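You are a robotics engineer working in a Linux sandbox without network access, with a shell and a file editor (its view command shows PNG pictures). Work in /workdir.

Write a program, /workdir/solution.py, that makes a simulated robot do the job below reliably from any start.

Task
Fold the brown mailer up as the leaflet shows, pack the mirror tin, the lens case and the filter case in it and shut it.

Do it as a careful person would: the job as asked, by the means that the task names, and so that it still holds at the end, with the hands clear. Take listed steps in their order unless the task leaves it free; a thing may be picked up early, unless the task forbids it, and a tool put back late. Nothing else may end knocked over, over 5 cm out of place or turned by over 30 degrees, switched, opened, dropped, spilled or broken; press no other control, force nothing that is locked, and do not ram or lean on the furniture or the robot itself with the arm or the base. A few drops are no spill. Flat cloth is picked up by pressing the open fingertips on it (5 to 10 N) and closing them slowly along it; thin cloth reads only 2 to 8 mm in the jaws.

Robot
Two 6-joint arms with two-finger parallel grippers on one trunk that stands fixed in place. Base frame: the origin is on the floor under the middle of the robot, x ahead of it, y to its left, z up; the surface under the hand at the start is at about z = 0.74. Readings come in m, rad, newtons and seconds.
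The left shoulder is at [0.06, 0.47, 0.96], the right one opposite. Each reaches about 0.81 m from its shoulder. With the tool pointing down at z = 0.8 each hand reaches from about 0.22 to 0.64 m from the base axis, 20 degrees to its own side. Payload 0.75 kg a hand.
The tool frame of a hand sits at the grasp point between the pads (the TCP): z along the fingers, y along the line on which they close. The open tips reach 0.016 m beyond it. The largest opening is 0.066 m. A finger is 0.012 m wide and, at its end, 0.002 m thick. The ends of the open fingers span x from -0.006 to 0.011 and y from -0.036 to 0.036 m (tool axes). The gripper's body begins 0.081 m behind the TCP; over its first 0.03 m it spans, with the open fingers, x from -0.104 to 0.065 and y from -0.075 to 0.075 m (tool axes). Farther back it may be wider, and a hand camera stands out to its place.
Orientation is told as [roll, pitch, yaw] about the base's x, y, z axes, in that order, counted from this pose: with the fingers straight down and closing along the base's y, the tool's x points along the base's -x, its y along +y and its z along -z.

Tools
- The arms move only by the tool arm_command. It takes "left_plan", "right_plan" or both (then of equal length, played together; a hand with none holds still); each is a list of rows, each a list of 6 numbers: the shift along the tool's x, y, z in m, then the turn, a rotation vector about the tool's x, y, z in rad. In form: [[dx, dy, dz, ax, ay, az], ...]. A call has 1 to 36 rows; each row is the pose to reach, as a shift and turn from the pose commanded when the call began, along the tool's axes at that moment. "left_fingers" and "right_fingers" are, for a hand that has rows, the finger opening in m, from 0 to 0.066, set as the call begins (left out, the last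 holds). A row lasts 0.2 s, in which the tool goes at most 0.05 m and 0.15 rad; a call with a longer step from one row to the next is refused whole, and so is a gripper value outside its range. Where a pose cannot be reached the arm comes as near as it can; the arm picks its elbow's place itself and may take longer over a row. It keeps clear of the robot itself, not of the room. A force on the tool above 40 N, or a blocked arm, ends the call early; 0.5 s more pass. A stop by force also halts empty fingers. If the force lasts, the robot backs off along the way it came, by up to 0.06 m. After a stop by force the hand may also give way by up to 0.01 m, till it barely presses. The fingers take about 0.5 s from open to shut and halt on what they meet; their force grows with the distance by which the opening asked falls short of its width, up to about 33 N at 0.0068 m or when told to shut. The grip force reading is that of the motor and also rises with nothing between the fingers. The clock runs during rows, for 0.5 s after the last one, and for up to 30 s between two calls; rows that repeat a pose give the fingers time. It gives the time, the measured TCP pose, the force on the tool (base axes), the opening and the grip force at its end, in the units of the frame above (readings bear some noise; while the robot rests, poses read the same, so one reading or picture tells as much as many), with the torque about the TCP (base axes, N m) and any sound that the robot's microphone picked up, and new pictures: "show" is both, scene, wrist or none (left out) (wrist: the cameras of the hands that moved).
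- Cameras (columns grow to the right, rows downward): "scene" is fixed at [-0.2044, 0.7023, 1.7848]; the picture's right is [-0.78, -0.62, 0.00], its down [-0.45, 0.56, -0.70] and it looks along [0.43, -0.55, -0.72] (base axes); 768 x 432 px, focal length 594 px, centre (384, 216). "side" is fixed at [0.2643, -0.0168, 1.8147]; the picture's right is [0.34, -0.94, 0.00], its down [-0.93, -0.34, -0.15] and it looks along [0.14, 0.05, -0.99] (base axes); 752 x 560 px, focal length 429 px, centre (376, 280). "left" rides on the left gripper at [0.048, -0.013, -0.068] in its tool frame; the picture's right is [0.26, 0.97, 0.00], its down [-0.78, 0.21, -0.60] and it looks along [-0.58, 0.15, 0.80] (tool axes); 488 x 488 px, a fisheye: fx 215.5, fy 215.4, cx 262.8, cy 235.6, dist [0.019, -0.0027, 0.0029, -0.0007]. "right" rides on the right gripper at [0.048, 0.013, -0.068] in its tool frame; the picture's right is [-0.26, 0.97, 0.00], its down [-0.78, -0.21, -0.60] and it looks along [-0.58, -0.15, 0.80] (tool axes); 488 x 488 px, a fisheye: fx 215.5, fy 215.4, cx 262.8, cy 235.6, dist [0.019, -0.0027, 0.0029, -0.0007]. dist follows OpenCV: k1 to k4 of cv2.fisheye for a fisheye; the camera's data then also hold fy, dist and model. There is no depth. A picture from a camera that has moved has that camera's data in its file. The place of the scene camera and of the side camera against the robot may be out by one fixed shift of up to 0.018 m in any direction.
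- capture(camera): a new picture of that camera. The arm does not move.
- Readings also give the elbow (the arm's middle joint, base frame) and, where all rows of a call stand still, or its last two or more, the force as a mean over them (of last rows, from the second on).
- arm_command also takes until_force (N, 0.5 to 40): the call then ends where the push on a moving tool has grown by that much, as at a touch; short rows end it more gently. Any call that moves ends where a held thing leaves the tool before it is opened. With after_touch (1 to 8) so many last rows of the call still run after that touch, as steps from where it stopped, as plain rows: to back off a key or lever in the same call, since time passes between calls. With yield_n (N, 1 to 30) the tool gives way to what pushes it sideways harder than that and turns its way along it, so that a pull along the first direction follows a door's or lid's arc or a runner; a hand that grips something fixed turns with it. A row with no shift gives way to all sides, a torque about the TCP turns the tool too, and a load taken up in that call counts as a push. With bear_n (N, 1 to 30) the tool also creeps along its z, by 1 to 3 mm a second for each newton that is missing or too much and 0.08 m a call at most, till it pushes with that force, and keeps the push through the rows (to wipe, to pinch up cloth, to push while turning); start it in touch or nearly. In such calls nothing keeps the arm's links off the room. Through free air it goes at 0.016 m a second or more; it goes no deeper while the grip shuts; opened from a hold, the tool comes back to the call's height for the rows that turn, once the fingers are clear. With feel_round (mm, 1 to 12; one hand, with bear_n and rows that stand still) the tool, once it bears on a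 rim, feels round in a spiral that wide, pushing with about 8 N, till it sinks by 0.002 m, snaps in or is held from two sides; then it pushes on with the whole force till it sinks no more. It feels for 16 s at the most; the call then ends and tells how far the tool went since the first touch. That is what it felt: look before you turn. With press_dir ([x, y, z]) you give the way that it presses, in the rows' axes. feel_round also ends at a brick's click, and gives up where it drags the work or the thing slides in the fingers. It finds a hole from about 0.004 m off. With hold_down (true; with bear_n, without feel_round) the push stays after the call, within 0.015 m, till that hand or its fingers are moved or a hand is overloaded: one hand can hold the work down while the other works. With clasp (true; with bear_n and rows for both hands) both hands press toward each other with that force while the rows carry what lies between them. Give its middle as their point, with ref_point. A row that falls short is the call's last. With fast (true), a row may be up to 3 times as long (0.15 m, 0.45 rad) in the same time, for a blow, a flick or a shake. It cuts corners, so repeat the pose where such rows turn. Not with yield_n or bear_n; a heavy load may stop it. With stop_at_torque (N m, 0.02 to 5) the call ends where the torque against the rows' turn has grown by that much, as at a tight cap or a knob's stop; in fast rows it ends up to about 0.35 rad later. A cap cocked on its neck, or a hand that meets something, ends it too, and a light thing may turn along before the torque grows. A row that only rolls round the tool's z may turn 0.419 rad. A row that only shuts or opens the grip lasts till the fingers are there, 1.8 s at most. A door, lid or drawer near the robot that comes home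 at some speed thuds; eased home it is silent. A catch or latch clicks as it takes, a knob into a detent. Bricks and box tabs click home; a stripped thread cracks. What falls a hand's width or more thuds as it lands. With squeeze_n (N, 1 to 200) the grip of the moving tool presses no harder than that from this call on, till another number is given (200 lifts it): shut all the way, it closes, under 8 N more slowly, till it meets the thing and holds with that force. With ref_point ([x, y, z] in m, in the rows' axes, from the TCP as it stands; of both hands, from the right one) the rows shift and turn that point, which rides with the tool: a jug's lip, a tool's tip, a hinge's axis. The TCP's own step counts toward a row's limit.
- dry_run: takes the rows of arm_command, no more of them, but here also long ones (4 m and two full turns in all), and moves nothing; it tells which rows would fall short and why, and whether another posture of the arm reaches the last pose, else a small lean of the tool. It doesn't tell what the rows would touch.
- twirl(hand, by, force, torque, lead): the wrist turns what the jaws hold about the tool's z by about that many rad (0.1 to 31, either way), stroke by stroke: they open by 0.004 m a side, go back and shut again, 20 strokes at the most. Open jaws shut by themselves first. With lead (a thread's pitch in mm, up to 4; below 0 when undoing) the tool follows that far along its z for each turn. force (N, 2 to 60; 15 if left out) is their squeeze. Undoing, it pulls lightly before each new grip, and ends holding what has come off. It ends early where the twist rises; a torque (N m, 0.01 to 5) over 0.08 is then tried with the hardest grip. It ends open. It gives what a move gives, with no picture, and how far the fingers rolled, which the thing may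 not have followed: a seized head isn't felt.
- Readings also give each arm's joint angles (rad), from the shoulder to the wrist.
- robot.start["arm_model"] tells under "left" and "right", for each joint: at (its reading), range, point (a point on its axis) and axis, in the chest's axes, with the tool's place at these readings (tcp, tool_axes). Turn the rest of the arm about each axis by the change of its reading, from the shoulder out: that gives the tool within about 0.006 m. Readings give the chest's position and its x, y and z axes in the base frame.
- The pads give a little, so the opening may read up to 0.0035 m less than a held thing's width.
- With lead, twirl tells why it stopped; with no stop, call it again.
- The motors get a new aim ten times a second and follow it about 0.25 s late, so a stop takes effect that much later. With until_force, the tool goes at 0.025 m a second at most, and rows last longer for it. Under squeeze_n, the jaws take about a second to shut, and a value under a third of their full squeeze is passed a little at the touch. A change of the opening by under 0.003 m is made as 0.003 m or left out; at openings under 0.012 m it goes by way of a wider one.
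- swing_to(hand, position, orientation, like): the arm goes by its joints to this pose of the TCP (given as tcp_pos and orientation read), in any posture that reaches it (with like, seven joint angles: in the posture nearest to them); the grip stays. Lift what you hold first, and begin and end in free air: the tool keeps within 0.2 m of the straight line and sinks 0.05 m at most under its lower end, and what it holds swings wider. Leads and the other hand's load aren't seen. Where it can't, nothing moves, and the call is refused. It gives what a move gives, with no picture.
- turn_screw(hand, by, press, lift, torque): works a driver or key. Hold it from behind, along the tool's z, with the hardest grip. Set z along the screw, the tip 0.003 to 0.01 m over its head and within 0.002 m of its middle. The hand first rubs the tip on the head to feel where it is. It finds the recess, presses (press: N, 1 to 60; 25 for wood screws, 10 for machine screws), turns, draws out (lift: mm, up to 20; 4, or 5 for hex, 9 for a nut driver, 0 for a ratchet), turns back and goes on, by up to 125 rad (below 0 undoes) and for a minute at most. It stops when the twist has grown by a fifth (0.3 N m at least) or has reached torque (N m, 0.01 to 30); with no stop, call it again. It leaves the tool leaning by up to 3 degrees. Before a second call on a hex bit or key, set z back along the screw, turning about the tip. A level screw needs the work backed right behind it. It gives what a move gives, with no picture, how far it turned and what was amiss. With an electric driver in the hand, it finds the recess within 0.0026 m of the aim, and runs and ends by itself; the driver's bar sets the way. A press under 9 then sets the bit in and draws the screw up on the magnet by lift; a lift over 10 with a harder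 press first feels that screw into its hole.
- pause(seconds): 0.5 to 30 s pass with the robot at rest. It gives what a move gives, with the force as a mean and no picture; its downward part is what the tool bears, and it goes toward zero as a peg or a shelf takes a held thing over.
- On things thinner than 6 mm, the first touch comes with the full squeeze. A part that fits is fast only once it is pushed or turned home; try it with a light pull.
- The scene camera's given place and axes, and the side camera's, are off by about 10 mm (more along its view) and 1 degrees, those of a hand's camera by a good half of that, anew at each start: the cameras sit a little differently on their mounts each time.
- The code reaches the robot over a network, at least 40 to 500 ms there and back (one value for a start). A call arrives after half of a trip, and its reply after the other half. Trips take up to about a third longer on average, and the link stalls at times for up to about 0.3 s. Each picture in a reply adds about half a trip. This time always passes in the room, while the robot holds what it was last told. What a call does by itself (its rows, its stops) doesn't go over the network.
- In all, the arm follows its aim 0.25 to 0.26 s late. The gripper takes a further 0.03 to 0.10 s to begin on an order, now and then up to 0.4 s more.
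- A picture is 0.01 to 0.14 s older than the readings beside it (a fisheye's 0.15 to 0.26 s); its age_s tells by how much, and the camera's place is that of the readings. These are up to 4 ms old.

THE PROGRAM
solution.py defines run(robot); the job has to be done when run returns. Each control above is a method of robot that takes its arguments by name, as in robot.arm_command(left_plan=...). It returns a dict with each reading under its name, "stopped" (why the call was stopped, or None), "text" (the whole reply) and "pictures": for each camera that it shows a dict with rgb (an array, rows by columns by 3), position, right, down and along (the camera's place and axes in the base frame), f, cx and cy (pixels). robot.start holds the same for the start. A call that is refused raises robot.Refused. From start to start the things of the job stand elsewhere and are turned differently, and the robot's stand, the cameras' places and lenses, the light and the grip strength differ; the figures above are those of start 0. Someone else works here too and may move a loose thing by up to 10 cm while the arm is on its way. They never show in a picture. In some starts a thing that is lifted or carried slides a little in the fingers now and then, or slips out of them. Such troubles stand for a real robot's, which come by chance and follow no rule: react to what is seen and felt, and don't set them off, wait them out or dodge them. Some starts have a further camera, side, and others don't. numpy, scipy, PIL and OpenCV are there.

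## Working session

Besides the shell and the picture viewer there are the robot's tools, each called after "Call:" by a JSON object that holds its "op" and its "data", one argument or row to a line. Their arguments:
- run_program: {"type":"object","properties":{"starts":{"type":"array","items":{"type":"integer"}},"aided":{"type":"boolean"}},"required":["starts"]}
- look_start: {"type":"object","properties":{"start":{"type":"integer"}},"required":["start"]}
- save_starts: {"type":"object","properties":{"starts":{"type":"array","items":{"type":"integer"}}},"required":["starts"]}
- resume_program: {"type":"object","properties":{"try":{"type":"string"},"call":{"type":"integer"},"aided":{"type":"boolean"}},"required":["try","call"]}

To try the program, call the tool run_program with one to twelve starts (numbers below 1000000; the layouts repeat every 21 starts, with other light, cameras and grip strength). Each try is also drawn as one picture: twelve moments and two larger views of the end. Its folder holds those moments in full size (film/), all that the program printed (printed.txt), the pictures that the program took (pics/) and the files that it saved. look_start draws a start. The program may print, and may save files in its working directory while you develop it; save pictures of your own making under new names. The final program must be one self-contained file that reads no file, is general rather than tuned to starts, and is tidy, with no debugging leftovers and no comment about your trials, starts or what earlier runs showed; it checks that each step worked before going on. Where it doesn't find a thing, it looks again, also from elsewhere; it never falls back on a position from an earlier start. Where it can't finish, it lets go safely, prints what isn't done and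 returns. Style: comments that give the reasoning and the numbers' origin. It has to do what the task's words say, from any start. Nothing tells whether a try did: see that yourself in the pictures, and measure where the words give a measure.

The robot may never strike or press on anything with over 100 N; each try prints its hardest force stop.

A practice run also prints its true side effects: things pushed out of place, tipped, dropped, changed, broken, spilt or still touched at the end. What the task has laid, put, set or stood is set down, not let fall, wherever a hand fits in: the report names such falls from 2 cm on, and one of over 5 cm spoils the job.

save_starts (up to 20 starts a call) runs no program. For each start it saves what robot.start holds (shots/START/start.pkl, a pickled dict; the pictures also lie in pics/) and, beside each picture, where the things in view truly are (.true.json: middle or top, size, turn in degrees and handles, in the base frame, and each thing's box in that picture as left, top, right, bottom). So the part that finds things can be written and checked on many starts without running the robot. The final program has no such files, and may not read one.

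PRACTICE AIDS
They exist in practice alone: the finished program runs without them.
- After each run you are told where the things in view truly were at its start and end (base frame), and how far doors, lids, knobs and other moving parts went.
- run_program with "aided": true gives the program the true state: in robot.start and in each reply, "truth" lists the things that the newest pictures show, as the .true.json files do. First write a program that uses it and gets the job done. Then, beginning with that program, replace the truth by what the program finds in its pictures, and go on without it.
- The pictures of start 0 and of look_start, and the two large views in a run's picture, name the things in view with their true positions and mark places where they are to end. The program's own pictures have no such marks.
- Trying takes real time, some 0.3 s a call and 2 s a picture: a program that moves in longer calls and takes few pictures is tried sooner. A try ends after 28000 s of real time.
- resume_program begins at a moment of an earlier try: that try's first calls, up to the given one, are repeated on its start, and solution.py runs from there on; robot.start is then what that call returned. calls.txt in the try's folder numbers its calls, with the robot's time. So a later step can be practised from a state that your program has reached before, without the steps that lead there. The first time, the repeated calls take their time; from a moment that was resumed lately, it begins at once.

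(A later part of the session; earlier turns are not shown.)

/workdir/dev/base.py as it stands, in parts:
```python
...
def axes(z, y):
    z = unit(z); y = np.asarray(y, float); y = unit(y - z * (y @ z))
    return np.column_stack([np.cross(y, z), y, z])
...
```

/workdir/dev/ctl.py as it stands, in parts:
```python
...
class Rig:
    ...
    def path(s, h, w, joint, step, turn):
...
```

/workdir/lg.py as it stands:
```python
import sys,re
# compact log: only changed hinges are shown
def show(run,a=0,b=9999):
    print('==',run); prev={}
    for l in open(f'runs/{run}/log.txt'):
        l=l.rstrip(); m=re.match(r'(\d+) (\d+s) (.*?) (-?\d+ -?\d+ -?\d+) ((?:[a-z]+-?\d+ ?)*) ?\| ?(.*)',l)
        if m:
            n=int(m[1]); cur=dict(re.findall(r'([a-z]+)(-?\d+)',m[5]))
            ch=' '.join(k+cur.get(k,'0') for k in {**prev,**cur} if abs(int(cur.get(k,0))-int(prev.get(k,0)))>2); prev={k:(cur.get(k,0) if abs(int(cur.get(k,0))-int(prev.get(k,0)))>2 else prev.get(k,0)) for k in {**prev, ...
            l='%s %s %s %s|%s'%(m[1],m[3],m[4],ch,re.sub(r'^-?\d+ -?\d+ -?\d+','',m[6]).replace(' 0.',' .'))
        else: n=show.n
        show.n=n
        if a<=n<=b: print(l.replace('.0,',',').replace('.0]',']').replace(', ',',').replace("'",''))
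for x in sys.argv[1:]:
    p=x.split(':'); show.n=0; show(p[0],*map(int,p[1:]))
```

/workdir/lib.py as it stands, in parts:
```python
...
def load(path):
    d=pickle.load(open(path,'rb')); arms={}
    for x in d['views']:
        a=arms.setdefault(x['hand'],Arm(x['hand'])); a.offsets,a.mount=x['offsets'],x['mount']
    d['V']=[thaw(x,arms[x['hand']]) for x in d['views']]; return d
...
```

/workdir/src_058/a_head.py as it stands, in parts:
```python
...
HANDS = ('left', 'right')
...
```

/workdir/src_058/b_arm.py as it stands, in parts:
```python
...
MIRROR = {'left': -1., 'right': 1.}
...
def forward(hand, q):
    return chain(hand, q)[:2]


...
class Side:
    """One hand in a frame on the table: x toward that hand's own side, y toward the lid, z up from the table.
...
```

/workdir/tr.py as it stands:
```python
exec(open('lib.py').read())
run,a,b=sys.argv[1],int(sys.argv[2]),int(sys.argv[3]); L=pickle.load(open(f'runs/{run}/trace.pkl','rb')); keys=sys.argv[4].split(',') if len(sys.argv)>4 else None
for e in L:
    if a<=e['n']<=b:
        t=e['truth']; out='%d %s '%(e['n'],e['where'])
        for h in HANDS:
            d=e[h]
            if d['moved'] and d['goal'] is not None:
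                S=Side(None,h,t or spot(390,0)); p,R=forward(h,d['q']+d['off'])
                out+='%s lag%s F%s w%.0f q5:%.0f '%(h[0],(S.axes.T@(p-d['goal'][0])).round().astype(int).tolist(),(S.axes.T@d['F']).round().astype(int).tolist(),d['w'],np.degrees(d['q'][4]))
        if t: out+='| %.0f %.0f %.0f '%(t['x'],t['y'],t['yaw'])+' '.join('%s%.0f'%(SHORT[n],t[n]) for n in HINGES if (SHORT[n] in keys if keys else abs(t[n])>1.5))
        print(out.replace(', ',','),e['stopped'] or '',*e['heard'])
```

```bash
cd /workdir; cat > x12.py <<'E'
exec(open('lib.py').read())
rows=[]
for run in sorted(glob.glob('runs/%s_start*'%sys.argv[1])):
    if not os.path.exists(f'{run}/trace.pkl'): continue
    L=pickle.load(open(f'{run}/trace.pkl','rb'))
    for i,e in enumerate(L):
        if e['where'].startswith('roll_side') and not L[i-1]['where'].startswith(('roll_side','click')) and i+8<len(L) and L[i+3]['where'].startswith('roll_side'):
            h=[h for h in HANDS if e[h]['moved']][0]; t0=e['truth']; r=L[i+3]; t=r['truth']; x=r[h]; S=Side(None,h,t); p,R=forward(h,x['q']+x['off'])
            if t0[h+' top']+t0[h+' inner']>60 or L[i+2]['truth'][h+' outer']<80: continue
            j=i+1
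            while j<len(L) and not L[j]['where'].startswith('look'): j+=1
            te=L[j-1]['truth']; tip=S.axes.T@(p+R@[3.6,20*MIRROR[h],16]-S.origin); P=L[i+7]['truth']
            rows.append((t[h+' top'],'%s %d %s b%.1f f%.1f l%.0f w%.0f fe%.0f be%.0f o%.1f t%.0f i%.0f'%(run[5:],e['n'],h[0],t['back'],t['front'],t['lid'],t[h+' wing'],t[h+' front ear'],t[h+' back ear'],t[h+' outer'],t[h+' top'],t[h+' inner']),(S.axes.T@(p-x['goal'][0])).round().tolist(),'pinch t%.0f'%P[h+' top'],'end o%.0f t%.0f'%(te[h+' outer'],te[h+' top']),'click' if any(k['heard'] for k in L[i:j]) else ''))
for r in sorted(rows): print(*r[1:])
E
python3 x12.py '05[5-9]'
```

```text
059_start16 300 r b92.8 f88.8 l-9 w-2 fe95 be95 o90.6 t54 i79 [-1.0, 1.0, 3.0] pinch t50 end o46 t34 
058_start8 327 r b77.6 f92.8 l-2 w12 fe97 be94 o90.6 t63 i67 [-1.0, 3.0, 2.0] pinch t61 end o52 t34 
059_start8 285 r b92.8 f88.6 l-1 w-3 fe94 be94 o90.5 t65 i67 [-0.0, 0.0, 1.0] pinch t65 end o52 t37 
059_start12 298 r b92.2 f89.2 l-10 w-2 fe94 be94 o90.5 t66 i66 [-0.0, -1.0, 1.0] pinch t66 end o52 t38 
059_start18 275 r b92.8 f89.5 l-3 w-3 fe95 be95 o90.5 t66 i67 [0.0, 1.0, 1.0] pinch t69 end o52 t39 
059_start4 287 r b92.0 f89.6 l-11 w-2 fe94 be95 o90.5 t66 i60 [-1.0, 3.0, 5.0] pinch t69 end o52 t39 
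059_start7 275 r b92.8 f89.2 l-3 w-2 fe95 be94 o90.4 t67 i66 [-1.0, 1.0, 1.0] pinch t69 end o52 t39 
059_start6 299 r b91.4 f89.3 l-14 w-2 fe94 be94 o90.2 t68 i69 [-1.0, -0.0, 0.0] pinch t70 end o52 t41 
058_start14 336 r b86.2 f91.6 l-1 w-2 fe90 be90 o90.3 t69 i55 [1.0, 1.0, 4.0] pinch t69 end o52 t39 
058_start10 252 r b80.5 f90.5 l-2 w-6 fe94 be94 o90.4 t77 i52 [1.0, 2.0, 3.0] pinch t70 end o52 t43 
057_start4 277 r b81.3 f90.5 l-3 w-16 fe96 be95 o90.3 t82 i49 [0.0, 1.0, 0.0] pinch t70 end o90 t74 
057_start1 300 r b84.3 f90.5 l-3 w-13 fe95 be94 o88.5 t82 i43 [1.0, 0.0, 2.0] pinch t73 end o90 t74 
058_start9 235 r b82.3 f90.3 l-2 w-16 fe94 be94 o90.4 t86 i42 [-0.0, 2.0, 1.0] pinch t71 end o90 t73 
057_start5 240 r b82.7 f89.5 l-2 w-8 fe96 be94 o90.5 t87 i39 [0.0, 1.0, 2.0] pinch t72 end o90 t79 click
057_start7 273 r b82.9 f90.7 l-5 w-8 fe95 be93 o90.1 t89 i43 [1.0, 1.0, 1.0] pinch t71 end o90 t79 click
058_start13 273 r b83.6 f90.2 l-4 w-6 fe95 be94 o90.5 t91 i35 [1.0, 1.0, 1.0] pinch t71 end o90 t74 
057_start6 243 r b83.7 f90.1 l-2 w-16 fe94 be93 o90.5 t91 i38 [1.0, -1.0, -1.0] pinch t70 end o90 t76 
058_start16 296 r b83.8 f90.6 l-5 w-8 fe96 be94 o90.3 t91 i40 [-0.0, -0.0, 1.0] pinch t71 end o90 t74 
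057_start2 248 r b85.0 f89.9 l-2 w-16 fe95 be95 o90.5 t94 i31 [0.0, 1.0, 1.0] pinch t71 end o90 t80 click
058_start12 331 r b84.7 f90.8 l1 w-2 fe94 be93 o90.5 t94 i31 [-0.0, -0.0, 2.0] pinch t72 end o90 t86 click
056_start11 242 r b85.5 f90.1 l-2 w-21 fe96 be96 o90.6 t96 i27 [-0.0, 1.0, 4.0] pinch t71 end o90 t80 click
055_start11 229 r b86.4 f90.8 l4 w81 fe97 be96 o90.6 t98 i27 [-0.0, 1.0, 3.0] pinch t72 end o90 t86 click
059_start1 270 r b90.4 f87.3 l-14 w-2 fe95 be94 o90.6 t99 i25 [-1.0, 1.0, 2.0] pinch t72 end o90 t80 
059_start19 303 r b90.3 f89.2 l-11 w-2 fe94 be93 o90.5 t99 i25 [0.0, 2.0, 2.0] pinch t70 end o90 t76 
059_start19 374 l b88.6 f90.0 l-11 w1 fe94 be91 o90.4 t99 i30 [0.0, 1.0, 1.0] pinch t74 end o90 t77 
059_start1 341 l b88.8 f89.2 l-14 w0 fe95 be90 o90.5 t100 i24 [0.0, -0.0, 1.0] pinch t77 end o90 t79 
059_start20 295 r b89.9 f88.9 l-8 w-2 fe94 be94 o90.5 t100 i25 [-1.0, 1.0, 3.0] pinch t71 end o90 t86 click
058_start10 376 l b88.7 f90.0 l-1 w0 fe94 be92 o90.5 t100 i26 [1.0, 1.0, 2.0] pinch t72 end o90 t86 click
056_start11 292 l b88.7 f89.7 l-2 w-0 fe96 be91 o90.5 t100 i23 [1.0, 1.0, 3.0] pinch t72 end o90 t80 click
057_start2 301 l b88.6 f89.5 l-1 w0 fe93 be91 o90.5 t100 i24 [0.0, 1.0, 2.0] pinch t72 end o90 t80 click
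057_start4 371 l b88.6 f89.5 l-2 w1 fe94 be92 o90.5 t100 i23 [1.0, 1.0, 3.0] pinch t72 end o90 t80 click
057_start5 296 l b88.6 f89.6 l-1 w0 fe95 be91 o90.5 t100 i24 [-1.0, 1.0, 3.0] pinch t72 end o90 t80 click
058_start9 313 l b88.7 f90.0 l-2 w0 fe95 be91 o90.5 t100 i25 [-0.0, -1.0, 3.0] pinch t70 end o90 t80 click
059_start20 364 l b89.0 f89.6 l-8 w-0 fe94 be92 o90.5 t100 i27 [1.0, 1.0, 2.0] pinch t72 end o90 t78 
058_start13 336 l b88.5 f89.1 l-4 w0 fe90 be90 o90.4 t100 i21 [-1.0, 1.0, 3.0] pinch t71 end o90 t80 click
058_start14 502 l b88.6 f89.3 l-0 w-14 fe90 be90 o90.4 t100 i26 [0.0, 1.0, 2.0] pinch t71 end o90 t79 
057_start7 326 l b88.6 f89.4 l-5 w0 fe90 be90 o90.4 t100 i24 [-1.0, 1.0, 2.0] pinch t72 end o90 t78 
058_start16 359 l b88.6 f89.6 l-5 w1 fe90 be90 o90.4 t100 i22 [-2.0, 1.0, 3.0] pinch t74 end o90 t81 click
058_start12 392 l b88.7 f89.4 l1 w1 fe90 be90 o90.4 t100 i27 [-0.0, 0.0, 3.0] pinch t71 end o90 t90 click
```

```bash
cd /workdir; cat > x13.py <<'E'
exec(open('lib.py').read())
for run in sorted(glob.glob('runs/%s_start*'%sys.argv[1])):
    out=[]
    for f in sorted(glob.glob(run+'/look_*.pkl')):
        d=pickle.load(open(f,'rb'))
        if d['step'].startswith('lift_side'): out.append('%d %s b%.1f(%+.1f) f%.1f(%+.1f)'%(d['call'],d['step'][-1],d['truth']['back'],d['fit']['back']-d['truth']['back'],d['truth']['front'],d['fit']['front']-d['truth']['front']))
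    print(run[5:],*out)
E
python3 x13.py 059; python3 tr.py 059_start4 314 322 b,f,ro,rt,ri; python3 lg.py 059_start1:330 059_start19:400 059_start20:390
```

```text
059_start1 265 r b78.0(+1.0) f87.4(+1.9) 336 l b88.8(-1.2) f89.2(+2.2)
059_start12 293 r b78.4(+0.1) f89.2(+2.3)
059_start13
059_start16 295 r b78.3(+0.5) f88.8(+2.0)
059_start17
059_start18 270 r b79.9(+0.5) f89.5(+2.4)
059_start19 298 r b79.9(+0.9) f89.2(+2.2) 369 l b88.6(-0.7) f90.0(+2.0)
059_start20 290 r b78.6(+1.3) f88.9(+2.0) 359 l b89.0(+0.2) f89.6(+2.2)
059_start4 282 r b78.8(+0.2) f89.6(+1.7)
059_start6 294 r b79.2(-0.2) f89.3(+1.9)
059_start7 270 r b79.5(+0.4) f89.2(+2.3)
059_start8 280 r b80.5(+0.7) f88.6(+2.1)
314 holding_ear:1180 l lag[1,1,-2] F[-6,5,4] w2 q5:37 | 399 1 -90 f87 b91 ro52 rt39 ri68 
315 roll_side:1268 r lag[-1,1,1] F[1,1,2] w30 q5:61 | 398 1 -90 f87 b91 ro52 rt39 ri68 
316 roll_side:1269 r lag[0,2,2] F[2,-3,1] w30 q5:57 | 398 1 -90 f87 b91 ro52 rt39 ri68 
317 roll_side:1270 r lag[1,1,1] F[3,-3,1] w30 q5:38 | 398 1 -90 f87 b91 ro88 rt39 ri68 
318 roll_side:1271 r lag[0,2,1] F[3,-3,4] w30 q5:43 | 398 2 -90 f87 b91 ro84 rt44 ri90 
319 roll_side:1275 r lag[-4,2,3] F[4,-4,3] w36 q5:43 | 398 2 -90 f87 b91 ro85 rt46 ri93 
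320 roll_side:1275 r lag[-1,2,3] F[0,1,3] w33 q5:41 | 398 2 -90 f87 b91 ro88 rt55 ri100 
321 roll_side:1275 r lag[0,1,0] F[0,0,2] w33 q5:40 | 398 2 -90 f87 b91 ro89 rt58 ri104 
322 roll_side:1276 r lag[-2,2,1] F[-6,2,0] w8 q5:39 | 398 1 -90 f87 b91 ro90 rt61 ri119 
== 059_start1
336 lift_side l 393 8 -91 lo42| lbe+5 ri+5
364 roll_side l 391 2 -93 lfe90 rt92 lt79 li100 lo90| lt+11 li-10
373 seat_side l 390 2 -93 lt94 li86| li+4
  mirr1 [3,-4,-28] 0.66
  STOP 379 put_in:1699 stopped in row 11 (left hand): the held thing left the tool; the commanded pose is now the measured one
  TROUBLE 380 the mirror tin is not in the fingers [put_in,check]
391 put_in l 390 2 -93 | li+4
  inside {} []
398 slide l 390 2 -93 | li+4
403 slide l 390 2 -93 | li+4
408 slide l 390 2 -93 | li+5
413 slide l 390 2 -93 | li+5
418 slide l 390 2 -93 | li+5
423 slide l 390 2 -93 | lt-4 li+5
428 slide l 390 2 -93 | lt-4 li+5
433 slide l 390 2 -93 | lt-4 li+5
438 slide l 390 2 -93 | lt-4 li+5
443 slide l 390 2 -93 | lt-4 li+5
448 slide l 390 2 -93 | lt-4 li+5
  mirr1 [3,-3,34] 0.65
  mirr1 [3,-3,34] 0.73
464 put_in l 390 2 -93 | lt-4 li+5
  inside {mirr: [-24,17]} [(mirr,-25,17,11,-108)]
473 push_to_end r 390 1 -93 | lt-4 li+5
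  inside {mirr: [-48,18]} [(mirr,-48,17,11,-109)]
  lens1 [5,-2,181] 0.82
490 put_in l 390 1 -93 | lt-4 li+5
  inside {lens: [24,20],mirr: [-46,18]} [(lens,24,18,11,90),(mirr,-48,17,11,-109)]
499 push_to_end l 390 2 -93 | lt-4 li+5
  inside {lens: [47,21],mirr: [-47,18]} [(lens,46,19,11,91),(mirr,-47,17,11,-109)]
  filt1 [3,-7,0] 0.84
  STOP 506 carrying:1644 stopped in row 3 (right hand): the held thing left the tool; the commanded pose is now the measured one
  TROUBLE 507 the filter case is not in the fingers [put_in,__enter__,carrying]
518 put_in l 390 2 -93 | lt-4 li+5
  inside {lens: [46,21],mirr: [-47,18]} [(lens,46,19,11,91),(mirr,-47,17,11,-109)]
525 slide l 390 2 -93 | lt-4 li+5
530 slide l 390 2 -93 | lt-4 li+5
535 slide l 390 2 -93 rt95| lt-4 li+5 rt-5 ri+6
540 slide l 390 2 -93 | lt-4 li+5 rt-5 ri+5
545 slide l 390 2 -93 | lt-4 li+5 rt-5 ri+5
550 slide l 390 2 -93 | lt-4 li+5 rt-5 ri+5
555 slide l 390 2 -93 | lt-5 li+5 rt-5 ri+5
560 slide l 390 2 -93 | lt-5 li+5 rt-5 ri+5
565 slide l 390 2 -93 | lt-5 li+5 rt-5 ri+5
570 slide l 390 2 -93 | lt-5 li+5 rt-5 ri+5
575 slide l 390 2 -93 | lt-5 li+5 rt-5 ri+5
  filt1 [5,-7,1] 0.76
590 put_in l 390 2 -93 | lt-5 li+5 rt-5 ri+5
  inside {lens: [47,21],filt: [2,1],mirr: [-47,18]} [(lens,46,19,11,91),(filt,1,0,11,-90),(mirr,-47,17,11,-109)]
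610 fold_wing r 390 2 -92 rw95| li+4 ri+5
628 fold_wing l 390 2 -93 l0 lw10| li+4 rw-21 ri+4
646 fold_wing l 392 2 -93 lw94| rw-21
659 fold_tuck l 395 2 -95 t52| rw-21
  STOP 669 shut_lid:1418 stopped in row 5 (left hand): the held thing left the tool; the commanded pose is now the measured one
678 shut_lid l 390 14 -97 l50 f91 t56| rw-21 rt-5 ri+6
683 slide l 388 14 -96 | rw-21 rt-5 ri+5
688 slide l 388 13 -96 | rw-21 rt-4 ri+5
693 slide l 386 13 -95 | rw-21 rt-4 ri+5
698 slide l 386 13 -95 l47| rw-21 rt-4 ri+5
703 slide l 385 13 -95 | rw-21 ri+5
708 slide l 385 13 -95 | rw-21 ri+4
713 slide l 384 12 -94 | rw-21 ri+4
718 slide l 383 12 -94 | rw-21 ri+4
723 slide l 383 11 -94 | rw-21
728 slide l 383 10 -94 | rw-21
733 slide l 383 10 -94 | rw-21
747 shut_lid l 385 16 -101 l52| rw-21 rt-5 ri+6
752 slide l 383 14 -100 | rw-21 rt-4 ri+5
757 slide l 382 14 -100 | rw-21 rt-4 ri+5
762 slide l 381 13 -99 | rw-21 ri+5
767 slide l 381 12 -99 | rw-21 ri+5
772 slide l 380 12 -99 | rw-21 ri+4
777 slide l 380 12 -99 | rw-21 ri+4
782 slide l 380 12 -99 | rw-21
787 slide l 380 11 -99 l49| rw-21
792 slide l 380 11 -99 | rw-21
797 slide l 380 11 -99 | rw-21
802 slide l 380 11 -98 rt92| rw-21
807 slide l 379 12 -98 | rw-21
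== 059_start19
406 seat_side l 386 1 -90 lt95 li85| lt-5 li+5
  mirr1 [8,-5,91] 0.63
421 put_in l 386 1 -90 | li+4
  inside {mirr: [-22,15]} [(mirr,-24,15,11,-166)]
430 push_to_end r 386 1 -90 | li+4
  inside {mirr: [-47,15]} [(mirr,-48,14,11,-167)]
  lens1 [8,-2,-1] 0.89
447 put_in l 386 1 -90 | li+4
  inside {lens: [25,15],mirr: [-47,15]} [(lens,25,14,11,-89),(mirr,-48,14,11,-167)]
456 push_to_end l 386 1 -90 | li+4
  inside {lens: [46,16],mirr: [-48,15]} [(lens,45,14,11,-89),(mirr,-48,14,11,-167)]
  filt1 [5,-5,-179] 0.78
473 put_in l 386 1 -90 | li+4
  inside {lens: [46,16],filt: [2,2],mirr: [-48,15]} [(lens,44,15,11,-90),(filt,1,-1,11,90),(mirr,-48,14,11,-167)]
493 fold_wing r 387 1 -88 rw93|
511 fold_wing l 387 -2 -89 ri88 lt92 lw93|
524 fold_tuck l 390 -3 -90 l-8 ri84 t48| rt-5 ri+6
  STOP 530 shut_lid:1413 stopped in row 2 (left hand): the held thing left the tool; the commanded pose is now the measured one
  STOP 535 shut_lid:1418 stopped in row 5 (left hand): the held thing left the tool; the commanded pose is now the measured one
544 shut_lid l 385 12 -92 b91 l50 t54| rt-5 ri+6
558 shut_lid l 387 20 -97 li88| rt-5 ri+6
563 slide l 383 15 -96 | rt-5 ri+5
568 slide l 381 14 -96 | rt-4 ri+5
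573 slide l 381 13 -95 | ri+5
578 slide l 380 13 -95 | ri+4
583 slide l 380 13 -95 | ri+4
588 slide l 380 13 -95 li85| li+5
593 slide l 380 13 -95 | li+5
598 slide l 379 13 -95 | lt-4 li+5
603 slide l 379 12 -95 ri87| lt-4 li+5
608 slide l 379 11 -94 | lt-4 li+5
613 slide l 379 11 -94 | lt-4 li+5
627 shut_lid r 381 -3 -88 l53 lt95| lt-5 li+6
641 shut_lid l 380 7 -91 ri84| lt-5 li+5 rt-5 ri+6
== 059_start20
396 seat_side l 393 -5 -90 lt94 li86| li+4
  mirr1 [9,-4,-101] 0.65
411 put_in l 393 -5 -90 | li+4
  inside {mirr: [-25,15]} [(mirr,-24,14,11,26)]
420 push_to_end r 393 -5 -90 | li+4
  inside {mirr: [-45,14]} [(mirr,-46,13,11,26)]
  lens1 [9,-1,179] 0.88
437 put_in l 393 -5 -90 | li+4
  inside {lens: [23,15],mirr: [-47,14]} [(lens,24,14,11,90),(mirr,-46,13,11,26)]
446 push_to_end l 392 -4 -90 | li+4
  inside {lens: [46,13],mirr: [-46,14]} [(lens,46,15,11,91),(mirr,-46,14,11,26)]
  filt1 [1,-5,176] 0.78
463 put_in l 392 -4 -90 | li+4
  inside {lens: [47,16],filt: [1,1],mirr: [-45,15]} [(lens,46,15,11,91),(filt,2,-0,11,92),(mirr,-46,14,11,26)]
483 fold_wing r 391 -3 -89 rw94| rw+5
501 fold_wing l 390 -3 -88 ri88 lw94| rw+5
514 fold_tuck l 393 -4 -90 l-4 ri84 t50| rw+5 rt-5 ri+6
  STOP 519 shut_lid:1413 stopped in row 2 (left hand): the held thing left the tool; the commanded pose is now the measured one
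  STOP 521 shut_lid:1413 stopped in row 2 (left hand): the held thing left the tool; the commanded pose is now the measured one
534 shut_lid l 391 11 -92 l49 lt91| rw+5 ri+5
548 shut_lid l 392 25 -96 l52| rw+5 ri+4
553 slide l 385 15 -94 | rw+5 ri+4
558 slide l 385 14 -94 | rw+5 ri+4
563 slide l 384 14 -94 | rw+5
568 slide l 383 13 -94 | rw+5
573 slide l 383 13 -94 l49 lt94| rw+5
578 slide l 383 13 -94 ri87| rw+5
583 slide l 383 11 -93 | rw+5
588 slide l 383 11 -93 | lt-4 rw+5
593 slide l 383 10 -93 | lt-4 rw+5
598 slide l 383 11 -93 rt91| lt-4 rw+5
603 slide l 383 11 -93 | lt-4 rw+5
617 shut_lid r 382 1 -90 l53| lt-5 rw+5
631 shut_lid l 385 12 -96 rt95 ri84| lt-4 rw+5 rt-5 ri+6
```

```bash
cd /workdir; python3 tr.py 059_start20 515 545 b,f,l,t,rw,lw; python3 tr.py 059_start19 525 540 b,f,l,t,rw,lw; python3 tr.py 059_start19 614 624 b,f,l,t,rw,lw;  sed -n '/^def shut_lid/,$p' src_058/g_fold.py; cat x7.py
```

```text
515 pressing_side:1310 r lag[0,0,1] F[0,1,1] w0 q5:59 | 393 -4 -90 f90 b90 l-4 t50 lw94 rw94 
516 pressing_side:1311 r lag[0,1,-2] F[4,-1,22] w0 q5:56 | 393 -4 -90 f90 b90 l-4 t50 lw94 rw94 
517 shut_lid:1406 l lag[2,0,-1] F[5,-6,-1] w58 q5:62 | 393 -4 -90 f90 b90 l-4 t50 lw94 rw94 
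518 shut_lid:1408 l lag[0,3,2] F[-1,1,5] w57 q5:58 | 393 -3 -90 f90 b91 l40 t98 lw94 rw94 
519 shut_lid:1413 l lag[-3,-4,-2] F[0,0,4] w55 q5:56 | 393 -3 -90 f90 b91 l49 t94 lw94 rw94 stopped in row 2 (left hand): the held thing left the tool; the commanded pose is now the measured one
520 shut_lid:1413 l lag[-3,-5,-1] F[-2,0,3] w55 q5:56 r lag[0,1,-2] F[0,1,21] w0 q5:56 | 393 -3 -90 f90 b91 l49 t94 lw94 rw94 
521 shut_lid:1413 l lag[-5,-8,3] F[-1,0,2] w49 q5:51 | 393 -3 -90 f90 b90 l53 t98 lw94 rw94 stopped in row 2 (left hand): the held thing left the tool; the commanded pose is now the measured one
522 shut_lid:1413 l lag[-5,-8,3] F[-1,-2,0] w49 q5:51 r lag[0,1,-2] F[2,-1,21] w0 q5:56 | 393 -3 -90 f90 b90 l53 t97 lw94 rw94 
523 shut_lid:1414 l lag[-7,-4,11] F[-2,-3,8] w48 q5:26 | 393 -3 -90 f91 b90 l60 t105 lw94 rw94 
524 shut_lid:1415 l lag[-1,-1,0] F[4,-4,4] w64 q5:39 | 393 -3 -90 f90 b91 l69 t73 lw94 rw94 
525 pressing_side:1313 r lag[-1,-1,0] F[-2,3,-3] w0 q5:62 | 393 -3 -90 f90 b91 l69 t72 lw94 rw94 
526 shut_lid:1418 l lag[0,0,6] F[4,-3,19] w63 q5:48 | 393 -3 -90 f91 b91 l86 t44 lw94 rw94 
527 shut_lid:1419 l lag[0,1,1] F[-5,3,0] w64 q5:51 | 391 11 -92 f91 b91 l49 t52 lw94 rw94 
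528 look:1534 l lag[0,3,1] F[-1,4,-2] w64 q5:48 | 391 11 -92 f91 b91 l49 t52 lw94 rw94 
529 swing:188 | 391 11 -92 f91 b91 l49 t52 lw94 rw94 
530 look:1534 r lag[0,0,1] F[-1,0,-2] w66 q5:46 | 391 11 -92 f91 b91 l49 t52 lw94 rw94 
531 swing:188 | 391 11 -92 f91 b91 l49 t52 lw94 rw94 
532 look:1537 l lag[1,0,-1] F[0,2,-3] w64 q5:48 r lag[0,-1,-1] F[-1,3,-2] w66 q5:45 | 391 11 -92 f91 b91 l49 t52 lw94 rw94 
535 pressing_side:1310 r lag[0,0,0] F[0,1,1] w0 q5:56 | 391 11 -92 f91 b91 l49 t52 lw94 rw94 
536 pressing_side:1311 r lag[1,1,-1] F[5,-1,22] w0 q5:54 | 391 11 -92 f91 b91 l49 t52 lw94 rw94 
537 shut_lid:1406 l lag[1,-1,2] F[4,-3,0] w58 q5:60 | 391 11 -92 f91 b91 l49 t52 lw94 rw94 
538 shut_lid:1408 l lag[1,0,-3] F[6,-7,1] w58 q5:58 | 391 11 -92 f91 b91 l62 t66 lw94 rw94 
539 shut_lid:1413 l lag[-1,-4,-2] F[-5,4,1] w56 q5:56 | 391 11 -92 f91 b91 l66 t69 lw94 rw94 
540 shut_lid:1413 l lag[-5,-9,-1] F[-5,1,-1] w48 q5:50 | 393 11 -94 f91 b91 l70 t70 lw94 rw94 
541 shut_lid:1414 l lag[-4,-6,6] F[6,-9,15] w48 q5:23 | 394 11 -94 f91 b91 l87 t56 lw94 rw94 
542 shut_lid:1415 l lag[0,-3,-4] F[5,-4,1] w64 q5:38 | 394 11 -94 f91 b91 l76 t56 lw94 rw94 
543 pressing_side:1313 r lag[-1,0,-2] F[-2,3,-3] w0 q5:59 | 394 11 -94 f91 b91 l76 t57 lw94 rw94 
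544 shut_lid:1418 l lag[-1,0,6] F[5,-3,19] w64 q5:48 | 394 10 -94 f91 b91 l86 t43 lw94 rw94 
545 shut_lid:1419 l lag[-1,1,0] F[-4,4,-1] w64 q5:52 | 392 25 -96 f91 b91 l52 t51 lw94 rw94 
525 pressing_side:1310 r lag[0,0,0] F[-1,0,2] w0 q5:61 | 390 -3 -90 f90 b90 l-8 t48 lw93 rw93 
526 pressing_side:1311 r lag[-1,-1,-1] F[-2,1,21] w0 q5:58 | 390 -3 -90 f90 b90 l-8 t48 lw93 rw93 
527 shut_lid:1406 l lag[2,-2,-3] F[5,-5,-1] w58 q5:62 | 389 -3 -90 f90 b90 l-8 t48 lw93 rw93 
528 shut_lid:1408 l lag[0,2,0] F[0,1,6] w58 q5:57 | 389 -3 -90 f90 b91 l40 t97 lw93 rw93 
529 shut_lid:1413 l lag[-3,-4,4] F[-6,5,1] w55 q5:55 | 389 -3 -90 f90 b91 l45 t95 lw93 rw93 
530 shut_lid:1413 l lag[-3,-7,2] F[3,-2,2] w49 q5:50 | 389 -3 -90 f90 b91 l49 t102 lw93 rw93 stopped in row 2 (left hand): the held thing left the tool; the commanded pose is now the measured one
531 shut_lid:1413 l lag[-4,-7,1] F[-5,2,2] w49 q5:49 r lag[-2,-2,-1] F[-2,1,22] w0 q5:58 | 390 -3 -90 f90 b91 l49 t102 lw93 rw93 
532 shut_lid:1414 l lag[-5,-3,7] F[-2,-2,4] w49 q5:25 | 390 -3 -90 f90 b91 l63 t109 lw93 rw93 
533 shut_lid:1415 l lag[-4,8,17] F[6,-2,12] w66 q5:38 | 390 -3 -90 f90 b91 l46 t96 lw93 rw93 
534 pressing_side:1313 r lag[2,1,-1] F[-1,3,-3] w0 q5:63 | 390 -3 -90 f90 b91 l46 t96 lw93 rw93 
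535 shut_lid:1418 l lag[-2,1,5] F[1,-1,2] w63 q5:47 | 387 -1 -90 f91 b91 l86 t48 lw93 rw93 stopped in row 5 (left hand): the held thing left the tool; the commanded pose is now the measured one
536 shut_lid:1418 l lag[-1,1,5] F[-2,2,16] w63 q5:47 r lag[2,-1,0] F[0,2,-2] w0 q5:64 | 387 -1 -90 f91 b91 l86 t47 lw93 rw93 
537 shut_lid:1419 l lag[-1,1,2] F[-4,4,-2] w63 q5:51 | 385 12 -92 f91 b91 l50 t54 lw93 rw93 
538 look:1534 l lag[-1,3,4] F[-3,5,-1] w66 q5:47 | 385 12 -92 f91 b91 l50 t54 lw93 rw93 
539 swing:188 | 385 12 -92 f91 b91 l50 t54 lw93 rw93 
540 look:1534 r lag[0,1,2] F[0,0,-2] w66 q5:47 | 385 12 -92 f91 b91 l50 t54 lw93 rw93 
614 pressing_side:1310 l lag[0,0,0] F[-1,0,1] w0 q5:66 | 379 11 -94 f90 b91 l48 t52 lw94 rw93 
615 pressing_side:1311 l lag[0,0,0] F[0,-2,20] w0 q5:62 | 379 11 -94 f90 b91 l48 t52 lw93 rw93 
616 shut_lid:1406 r lag[2,-1,-3] F[6,-2,0] w58 q5:56 | 379 11 -95 f90 b91 l48 t52 lw93 rw93 
617 shut_lid:1408 r lag[3,0,-6] F[5,-6,1] w58 q5:53 | 379 11 -94 f90 b89 l61 t71 lw93 rw93 
618 shut_lid:1413 r lag[0,-7,-5] F[-5,3,0] w56 q5:51 | 379 11 -94 f90 b89 l65 t76 lw93 rw93 
619 shut_lid:1413 r lag[-1,-9,-4] F[-4,1,0] w48 q5:46 | 386 15 -91 f90 b88 l66 t78 lw100 rw93 
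620 shut_lid:1414 r lag[-6,-9,-1] F[-2,-5,7] w48 q5:27 | 387 15 -90 f91 b89 l77 t84 lw119 rw93 
621 shut_lid:1415 r lag[-1,-1,-2] F[4,-2,4] w64 q5:37 | 387 15 -90 f91 b90 l73 t63 lw112 rw93 
622 pressing_side:1313 l lag[-1,1,-1] F[-1,3,-4] w0 q5:68 | 387 15 -90 f91 b90 l75 t61 lw93 rw93 
623 shut_lid:1418 r lag[0,0,4] F[3,-1,22] w64 q5:43 | 386 15 -90 f91 b91 l87 t39 lw93 rw93 
624 shut_lid:1419 r lag[1,1,-2] F[-4,3,-2] w64 q5:46 | 381 -3 -88 f91 b91 l53 t52 lw93 rw93 
def shut_lid(F, G, mailer):
    """The front finger brings the lid down by its flap. With the rear one on the lid, the jaws then curl the flap in."""
    def on_flap(lid, tuck, force=0., drag=0., gap=3.):
        c, n = cs(lid + tuck)
        R = rot_x(np.interp(lid, (0, 45), (20, 0))) @ aim(0, 66)        # the upright lid's far side is out of reach
        return F.tip(tuck_point(-15, lid, tuck, 32, -gap), R, 27, force * A([0, -c, -n]) + drag * A([0, -n, c]))

    def on_lid(lid, tilt, opening, force):
        c, n = cs(lid)
        return F.tip(lid_point(-15, lid, 56, -3), rot_x(tilt) @ aim(0, 66), -opening / 2, force * A([0, -c, -n]))

    lid, tuck, aside = lid_angle(mailer), mailer['tuck'], F.tip([170, 10, 215], aim(0, 66))
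    if lid < 62:
        with pressing_side(G, 88.5):
            F.go([aside, on_flap(lid, tuck - 39, gap=12)], 54, travel=True)
            path = [(0, 68, 1.5, 0), (3, 84, 3, 0), (14, 88, 3, .5), (25, 90, 3, .5), (35, 92, 3, .8), (45, 95, 3.5, .8)]
            F.go([on_flap(lid, min(tuck, 90))] + [on_flap(max(least, lid), angle, *push)
                                                  for least, angle, *push in path if angle > tuck], step=8)
            # The flap's tip reaches the front wall's top with the lid at 60 degrees. From 105 degrees on it passes
            # inside, at 121 it jams on the wings; jaws of 43 mm hold it between these.
            F.go(on_lid(max(lid, 46), max(lid - 45, 1), 43, 2.5), 43, hold=3)
            F.go([on_lid(angle, angle - 45, 43, 2.5) for angle in (52, 57, 62, 67) if angle > lid], step=6, turn=4)
            F.go(on_lid(69, 10, 60, 3), 60, hold=2)
    else:
        F.go([aside, backed(on_lid(lid, 0, 60, 0), 0, 30)], 60, travel=True)
    F.go([on_lid(angle, 0, 60, force) for angle, force in ((76, 4), (82, 4), (88, 5), (92, 10))], step=6, hold=8)
    F.go([on_lid(90, 0, 60, 0), F.tip([25, -40, 130], aim(0, 66))])
    return dict(lid=90, tuck=89, back=90)
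exec(open('lib.py').read())
for run in sys.argv[1:]:
    L=pickle.load(open(f'runs/{run}/trace.pkl','rb')); S=[e for e in L if e['where'].startswith('shut_lid')]
    if not S: continue
    n0=S[0]['n']; f=[p for p in sorted(glob.glob(f'runs/{run}/look_*.pkl')) if int(p[-7:-4])<n0][-1]; d=pickle.load(open(f,'rb')); off={k:d['fit'][k]-d['truth'][k] for k in PLACE}
    print(run)
    for e in S[1:5]:
        h=[h for h in HANDS if e[h]['moved']][0]; x=e[h]; t=e['truth']; m=dict(t,**{k:t[k]+off[k] for k in PLACE}); F=Side(None,h,m); p,R=forward(h,x['q']+x['off'])
        tip=lambda o:F.axes.T@(p+R@[3.6,o*MIRROR[h],16]-F.origin)
        lid=lid_angle(t); B=tip(x['w']/2); Aa=tip(-x['w']/2); c,n=cs(lid+t['tuck']); v=B-lid_point(0,lid,LID); r=-v[1]*n+v[2]*c; g=v[1]*-c+v[2]*-n
        c,n=cs(lid); u=Aa-lid_point(0,lid,0); s=-u[1]*n+u[2]*c; g2=-u[1]*c-u[2]*n
        print('  ',e['n'],'lid %.0f tuck %.0f | front r %.0f gap %.0f | rear s %.0f gap %.0f | tilt %.0f w %.0f'%(lid,t['tuck'],r,-g,s,-g2,np.degrees(np.arctan2((Aa-B)[2],(Aa-B)[1])),x['w']),'box %.0f %.0f %.0f'%tuple(t[k]-d['truth'][k] for k in PLACE),'lag',(F.axes.T@(p-x['goal'][0])).round().tolist())
```

```bash
cd /workdir; sed -i 's/for e in S\[1:5\]:/for e in S[1:8]:/' x7.py; python3 x7.py 059_start20 059_start19 059_start1 058_start10 058_start12 058_start13 058_start16 058_start9
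```

```text
059_start20
   518 lid 41 tuck 98 | front r 40 gap 4 | rear s 61 gap 3 | tilt 0 w 57 box 0 1 0 lag [-0.0, 3.0, 2.0]
   519 lid 50 tuck 94 | front r 31 gap 2 | rear s 57 gap 3 | tilt -1 w 55 box 0 1 0 lag [-3.0, -4.0, -2.0]
   520 lid 51 tuck 94 | front r 31 gap 3 | rear s 58 gap 4 | tilt -0 w 55 box 0 1 0 lag [-3.0, -5.0, -1.0]
   521 lid 53 tuck 98 | front r 24 gap 2 | rear s 62 gap 8 | tilt 5 w 49 box 0 1 0 lag [-5.0, -8.0, 3.0]
   522 lid 53 tuck 97 | front r 24 gap 2 | rear s 62 gap 8 | tilt 4 w 49 box 0 1 0 lag [-5.0, -8.0, 3.0]
   523 lid 60 tuck 105 | front r 38 gap 1 | rear s 64 gap 4 | tilt 27 w 48 box 0 1 0 lag [-7.0, -4.0, 11.0]
   524 lid 70 tuck 73 | front r 31 gap 3 | rear s 56 gap 4 | tilt 10 w 64 box 0 1 0 lag [-1.0, -1.0, -0.0]
059_start19
   528 lid 41 tuck 97 | front r 40 gap 2 | rear s 59 gap 3 | tilt -0 w 58 box -1 0 0 lag [0.0, 2.0, -0.0]
   529 lid 46 tuck 95 | front r 34 gap 2 | rear s 60 gap 4 | tilt -0 w 55 box -1 0 0 lag [-3.0, -4.0, 4.0]
   530 lid 50 tuck 102 | front r 30 gap 1 | rear s 60 gap 5 | tilt 4 w 49 box -1 0 0 lag [-4.0, -7.0, 2.0]
   531 lid 50 tuck 102 | front r 31 gap 2 | rear s 61 gap 4 | tilt 5 w 49 box 0 0 0 lag [-4.0, -7.0, 1.0]
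   532 lid 64 tuck 109 | front r 35 gap 2 | rear s 61 gap 5 | tilt 27 w 49 box 0 0 0 lag [-5.0, -3.0, 7.0]
   533 lid 47 tuck 96 | front r 52 gap 1 | rear s 58 gap 2 | tilt 12 w 66 box 0 0 0 lag [-4.0, 8.0, 17.0]
   535 lid 87 tuck 48 | front r 9 gap 11 | rear s 51 gap 5 | tilt 1 w 63 box -3 2 0 lag [-2.0, 1.0, 5.0]
059_start1
   663 lid 38 tuck 98 | front r 44 gap 4 | rear s 62 gap 1 | tilt 0 w 58 box 0 0 0 lag [1.0, 3.0, 3.0]
   664 lid 44 tuck 102 | front r 39 gap 3 | rear s 56 gap 1 | tilt -0 w 56 box 0 0 0 lag [-1.0, -0.0, 1.0]
   665 lid 46 tuck 109 | front r 37 gap 4 | rear s 59 gap 1 | tilt 5 w 50 box 0 0 0 lag [-4.0, -5.0, 1.0]
   666 lid 62 tuck 116 | front r 39 gap 4 | rear s 59 gap 2 | tilt 27 w 47 box 0 0 0 lag [-2.0, -2.0, 5.0]
   667 lid 43 tuck 98 | front r 58 gap -5 | rear s 54 gap 1 | tilt 13 w 66 box 0 0 0 lag [-2.0, 12.0, 16.0]
   669 lid 86 tuck 52 | front r 10 gap 10 | rear s 50 gap 4 | tilt 0 w 64 box -4 1 0 lag [-1.0, 1.0, 6.0]
   670 lid 88 tuck 47 | front r 9 gap 10 | rear s 50 gap 3 | tilt 0 w 63 box -4 2 0 lag [0.0, 1.0, 4.0]
058_start10
   524 lid 50 tuck 91 | front r 25 gap 2 | rear s 60 gap 10 | tilt -0 w 54 box 0 0 0 lag [1.0, 0.0, -2.0]
   525 lid 51 tuck 109 | front r 25 gap 2 | rear s 61 gap 3 | tilt 1 w 42 box 3 -1 -1 lag [-1.0, -4.0, 1.0]
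   526 lid 71 tuck 108 | front r 25 gap 0 | rear s 60 gap 4 | tilt 22 w 42 box 3 -1 -1 lag [-1.0, -2.0, -1.0]
   527 lid 69 tuck 104 | front r 26 gap 14 | rear s 56 gap 3 | tilt 11 w 60 box 3 -1 -1 lag [0.0, 2.0, -0.0]
   529 lid 93 tuck 88 | front r -6 gap 14 | rear s 55 gap 4 | tilt 0 w 59 box -2 -1 -2 lag [0.0, -1.0, 0.0]
   530 lid 93 tuck 88 | front r -75 gap 19 | rear s 57 gap 73 | tilt 0 w 60 box -2 0 -2 lag [-0.0, 0.0, -1.0]
058_start12
   550 lid 52 tuck 91 | front r 22 gap 5 | rear s 62 gap 12 | tilt -0 w 54 box 0 0 0 lag [-1.0, -2.0, -1.0]
   551 lid 55 tuck 105 | front r 20 gap 3 | rear s 62 gap 5 | tilt 1 w 44 box 4 -2 -2 lag [-2.0, -7.0, -1.0]
   552 lid 72 tuck 88 | front r 21 gap 4 | rear s 71 gap 7 | tilt 22 w 44 box 12 -6 -6 lag [-5.0, -5.0, 4.0]
   553 lid 72 tuck 62 | front r 32 gap 6 | rear s 67 gap 3 | tilt 10 w 60 box 12 -6 -6 lag [-1.0, -1.0, 0.0]
   555 lid 88 tuck 38 | front r 19 gap 17 | rear s 67 gap 4 | tilt 0 w 59 box 10 -6 -6 lag [-1.0, -1.0, 5.0]
   556 lid 51 tuck 49 | front r 48 gap 17 | rear s 99 gap 12 | tilt 0 w 59 box 5 7 -9 lag [-0.0, 1.0, 1.0]
058_start13
   512 lid 53 tuck 87 | front r 18 gap 4 | rear s 61 gap 15 | tilt -0 w 55 box 0 0 0 lag [0.0, -1.0, 0.0]
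   513 lid 56 tuck 91 | front r 20 gap 3 | rear s 67 gap 5 | tilt 0 w 44 box 11 -7 -5 lag [-3.0, -5.0, 0.0]
   514 lid 74 tuck 86 | front r 22 gap 3 | rear s 70 gap 4 | tilt 21 w 43 box 11 -7 -5 lag [-3.0, -5.0, -1.0]
   515 lid 72 tuck 62 | front r 32 gap 4 | rear s 66 gap 2 | tilt 10 w 61 box 11 -7 -5 lag [-0.0, -0.0, -0.0]
   517 lid 88 tuck 39 | front r 19 gap 16 | rear s 65 gap 3 | tilt 0 w 60 box 10 -6 -6 lag [1.0, 0.0, 4.0]
   518 lid 51 tuck 48 | front r 50 gap 13 | rear s 97 gap 9 | tilt -0 w 60 box 5 5 -8 lag [0.0, -0.0, -2.0]
058_start16
   535 lid 54 tuck 91 | front r 20 gap 4 | rear s 60 gap 11 | tilt -1 w 54 box 0 0 0 lag [-0.0, -2.0, -3.0]
   536 lid 57 tuck 91 | front r 21 gap 2 | rear s 65 gap 3 | tilt 0 w 44 box 11 -6 -5 lag [-2.0, -5.0, -3.0]
   537 lid 73 tuck 88 | front r 22 gap 3 | rear s 69 gap 5 | tilt 21 w 44 box 11 -6 -5 lag [-3.0, -4.0, 1.0]
   538 lid 73 tuck 60 | front r 32 gap 4 | rear s 66 gap 2 | tilt 10 w 60 box 11 -6 -5 lag [-1.0, -2.0, -2.0]
   540 lid 88 tuck 37 | front r 20 gap 14 | rear s 66 gap 2 | tilt 0 w 59 box 9 -5 -6 lag [1.0, -1.0, 3.0]
   541 lid 52 tuck 47 | front r 47 gap 15 | rear s 97 gap 13 | tilt 0 w 60 box 4 6 -8 lag [2.0, 0.0, -0.0]
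058_start9
   473 lid 49 tuck 92 | front r 25 gap 3 | rear s 61 gap 10 | tilt -0 w 54 box 0 0 0 lag [0.0, -0.0, 0.0]
   474 lid 50 tuck 110 | front r 26 gap 2 | rear s 60 gap 4 | tilt 1 w 44 box 1 0 0 lag [-2.0, -5.0, 1.0]
   475 lid 70 tuck 107 | front r 27 gap 2 | rear s 62 gap 3 | tilt 21 w 44 box 1 0 0 lag [-2.0, -6.0, -0.0]
   476 lid 68 tuck 104 | front r 28 gap 14 | rear s 56 gap 2 | tilt 10 w 60 box 1 0 0 lag [-1.0, 1.0, 0.0]
   478 lid 93 tuck 88 | front r -6 gap 15 | rear s 56 gap 4 | tilt 0 w 59 box -2 2 0 lag [1.0, -1.0, 0.0]
   479 lid 93 tuck 88 | front r -76 gap 20 | rear s 57 gap 74 | tilt 0 w 60 box -2 3 0 lag [-0.0, -1.0, 0.0]
```

```bash
cd /workdir; cat x6.py; cat fake.py; cat build.py; ls runs/059_start20/pics | tail -30 | grep png; ls runs/059_start20/film
```

```text
exec(open('fake.py').read())
def st(n,**k): return dict(folded(n),**{a.replace('_',' '):v for a,v in k.items()})
def parts(hand,pose,w,S,lim=10):
    W,n=cloud(hand,pose,w); n=A(n); out=[]
    for k in sorted(set(n)):
        for name,sel in (('tip',True),('up',False)):
            back=16-((W-pose[0])@pose[1])[:,2]; m=(n==k)&((back<8)==sel)
            if m.any():
                d,p,i=to_mailer(S,W[m])
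                if d<lim: out.append('%s/%s %.1f@%.0f'%(k,p,d,back[m][i]))
    return out
if __name__=='__main__':
  for m in (st(5,lid=-5),):
    f,rig=fake_rig(m); rec=[]; mv=rig.move
    rig.move=lambda plans,fingers=None,**k:(rec.append((plans,fingers)),mv(plans,fingers,**k))
    shut_lid(Side(rig,'left',m),Side(rig,'right',m),m)
    L=[(p['left'] if isinstance(p['left'],list) else [p['left']],fi) for p,fi in rec if 'left' in p]; l0,t0=m['lid'],m['tuck']
    states=[[(l0,t0)]*2,[(l0+(44-l0)*u+8*np.sin(np.pi*u),t0+(92-t0)*u) for u in np.linspace(0,1,7)],[(45,102)],[(45,116)],[(a,116) for a in (52,57,62,67)],[(69,104)],[(76,98),(82,92),(88,90),(92,88)]]
    for (P,fi),S in zip(L,states):
        if fi: w=fi['left']
        for p,(l,t) in zip(P,S): print('%.0f %.0f w%.0f'%(l,t,w),parts('left',p,w,st(5,lid=l,tuck=t)))
exec(open('lib.py').read())
import traceback
from scipy.spatial import cKDTree
def hexa(c, n):
    U = np.stack(np.meshgrid(*[np.linspace(0, 1, k) for k in n], indexing='ij'), -1).reshape(-1, 3); U = U[((U == 0) | (U == 1)).any(1)]
    r = A(c[0]) * (1 - U[:, 2:]) + A(c[1]) * U[:, 2:]
    return np.c_[r[:, 0] + (r[:, 1] - r[:, 0]) * U[:, 0], r[:, 2] + (r[:, 3] - r[:, 2]) * U[:, 1], r[:, 4]]
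_hp={}
def hand_parts(h, w):
    if (h,w) in _hp: return _hp[h,w]
    g = w/2; s = MIRROR[h]; P = {}
    f = np.vstack([hexa(((-1.2, 8.5, g, g + 2.2, 16), (-17.2, 18, g + 4.3, g + 21.4, -30)), (4, 3, 14)), hexa(((-17.2, 18, g + 4.3, g + 21.4, -30), (-27, 30, g + 7, g + 33, -60)), (7, 5, 7)), hexa(((-27, 30, g + 7, g + 33, -60), (-22, 22, g + 5, g + 36, -81)), (7, 5, 4))])
    P['f+'] = f; P['f-'] = f * [1, -1, 1]
    P['rail'] = hexa(((-32, 28, -75, 75, -81), (-32, 28, -75, 75, -113)), (8, 18, 5))
    P['body'] = hexa(((-30, 30, -35, 35, -113), (-30, 30, -35, 35, -215)), (6, 6, 9))
    P['d405'] = np.vstack([hexa(((-104, -62, -22, 22, -100), (-98, -56, -22, 22, -138)), (6, 6, 5)), hexa(((-62, -30, -14, 14, -115), (-62, -30, -14, 14, -140)), (4, 3, 3))])
    P['fish'] = hexa(((36, 65, 13 * s - 14, 13 * s + 14, -62), (36, 65, 13 * s - 14, 13 * s + 14, -92)), (5, 5, 5))
    _hp[h,w]=(np.vstack(list(P.values())),sum([[k]*len(v) for k,v in P.items()],[])); return _hp[h,w]
def cloud(h,pose,w): P,n=hand_parts(h,round(w)); return pose[0]+P@pose[1].T,n
def to_mailer(state,W):
    R,t=placed(state); L=np.einsum('pni,pij->pnj',W[None]-t[:,None],R); d=(np.einsum('pnj,pkj->pnk',L,PLANES[...,:3])-PLANES[:,None,:,3]).max(2)
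    p,i=np.unravel_index(d.argmin(),d.shape); return d[p,i],list(PANELS)[p],i
class Fake:
    class Refused(Exception): pass
    def __init__(s,poses):
        s.pose=dict(poses); s.w={h:66. for h in HANDS}; s.t=0; s.rec=[]; s.start=s.reply(); s.grip=None
    def reply(s):
        r=dict(stopped=None,text='',time_s=s.t,pictures={})
        for h in HANDS: r[h+'_joint angles']=np.insert(inverse(h,*s.pose[h]),2,0); r[h+'_grip_width']=s.w[h]/1e3
        return r
    def pause(s,seconds): s.t+=seconds; return s.reply()
    def arm_command(s,**k):
        st=[f for f in traceback.extract_stack() if f.name not in('call','play','move','go','arm_command','<module>')]; fr=st[-1]
        base=dict(s.pose); H=[h for h in HANDS if h+'_plan' in k]; n=len(k[H[0]+'_plan']); assert n<=36
        for h in H:
            if h+'_fingers' in k: s.w[h]=k[h+'_fingers']*1e3 if (k[h+'_fingers']>0 or not s.grip) else s.grip
        rows=[]
        for i in range(n):
            for h in H:
                r=A(k[h+'_plan'][i]); new=(base[h][0]+base[h][1]@r[:3]*1e3,base[h][1]@rot(r[3:])); d=strides([s.pose[h],new])[0]; assert d[0]<50 and d[1]<.15,d
                s.pose[h]=new
            rows.append(dict(s.pose))
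        s.t+=n*.2+.8; s.rec.append((fr.name,fr.lineno,H,rows,dict(s.w))); return s.reply()
def fake_rig(place,pose=None):
    ps={h:Side(None,h,place).tip(*(pose or HOME))[:2] for h in HANDS}; f=Fake(ps); rig=Rig(f)
    for h in HANDS: rig.take_over(h); rig.arms[h].command=ps[h]; rig.arms[h].slack=lambda q:(np.zeros(6),np.full(6,1e-9))
    return f,rig
def report(f,states,lim=4,tips=False):
    for name,line,H,rows,w in f.rec:
        out={}
        def worst(k,d,txt):
            if k not in out or d<out[k][0]: out[k]=(d,txt)
        for row in rows:
            C={h:cloud(h,row[h],w[h]) for h in HANDS}
            d=cKDTree(C['left'][0]).query(C['right'][0],distance_upper_bound=30)[0].min()
            if d<20: worst('hands',d,'')
            for h in H:
                W,n=C[h]; q=inverse(h,*row[h]); far=np.linalg.norm(W-row[h][0],axis=1)>w[h]/2+22
                if q[4]<.22: worst(h[0]+'sing',np.degrees(q[4]),'')
                m=np.min([q-JOINT_LOW,JOINT_HIGH-q])
                if m<.1: worst(h[0]+'lim',np.degrees(m),'')
                if W[far,2].min()-TABLE<lim: worst(h[0]+'table',W[far,2].min()-TABLE,n[np.flatnonzero(far)[W[far,2].argmin()]])
                d=np.maximum(W[:,0]-180,W[:,2]-830).min()
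                if d<15: worst(h[0]+'stand',d,'')
                for j,S in enumerate(states):
                    d,p,i=to_mailer(S,W)
                    if d<lim: worst('%s%d'%(h[0],j),d,'%s/%s@%.0f'%(n[i],p,16-((W[i]-row[h][0])@row[h][1])[2]))
        if out: print(' ',name,line,'|'.join('%s %.0f %s'%(k,*v) for k,v in out.items()))
def check(step,hand,before,after,lim=4):
    f,rig=fake_rig(before); step(Side(rig,hand,before),Side(rig,OTHER[hand],before),before)
    rig.move({h:Side(rig,h,before).tip(*HOME) for h in HANDS},dict.fromkeys(HANDS,66),travel=True)
    print(step.__name__,hand,'%.0fs'%f.t); report(f,[before,after],lim)
import sys,glob
# build.py -> final program;  build.py exp1 [run:call ...] -> with the development harness
parts=[open(f).read().rstrip('\n') for f in sorted(glob.glob('/workdir/src/[a-y]_*.py'))]
if len(sys.argv)>1:
    res={int(a.split(':')[0].split('start')[1]):'/workdir/runs/%s/state_%03d.pkl'%(a.split(':')[0],int(a.split(':')[1])) for a in sys.argv[2:]}
    parts+=[open('/workdir/src/z_dev.py').read(),'RESUME=%r'%res,open('/workdir/src/z_%s.py'%sys.argv[1]).read()]
open('/workdir/solution.py','w').write('\n\n\n'.join(parts).rstrip('\n')+'\n')
635_right.png
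636_scene.png
637_side.png
640_left.png
640_right.png
641_scene.png
642_side.png
654_left.png
654_right.png
655_scene.png
656_side.png
668_left.png
668_right.png
669_scene.png
670_side.png
00_0s.png
01_103s.png
02_209s.png
03_476s.png
04_617s.png
05_816s.png
06_1038s.png
07_1180s.png
08_1290s.png
09_1343s.png
10_1385s.png
11_1450s.png
```

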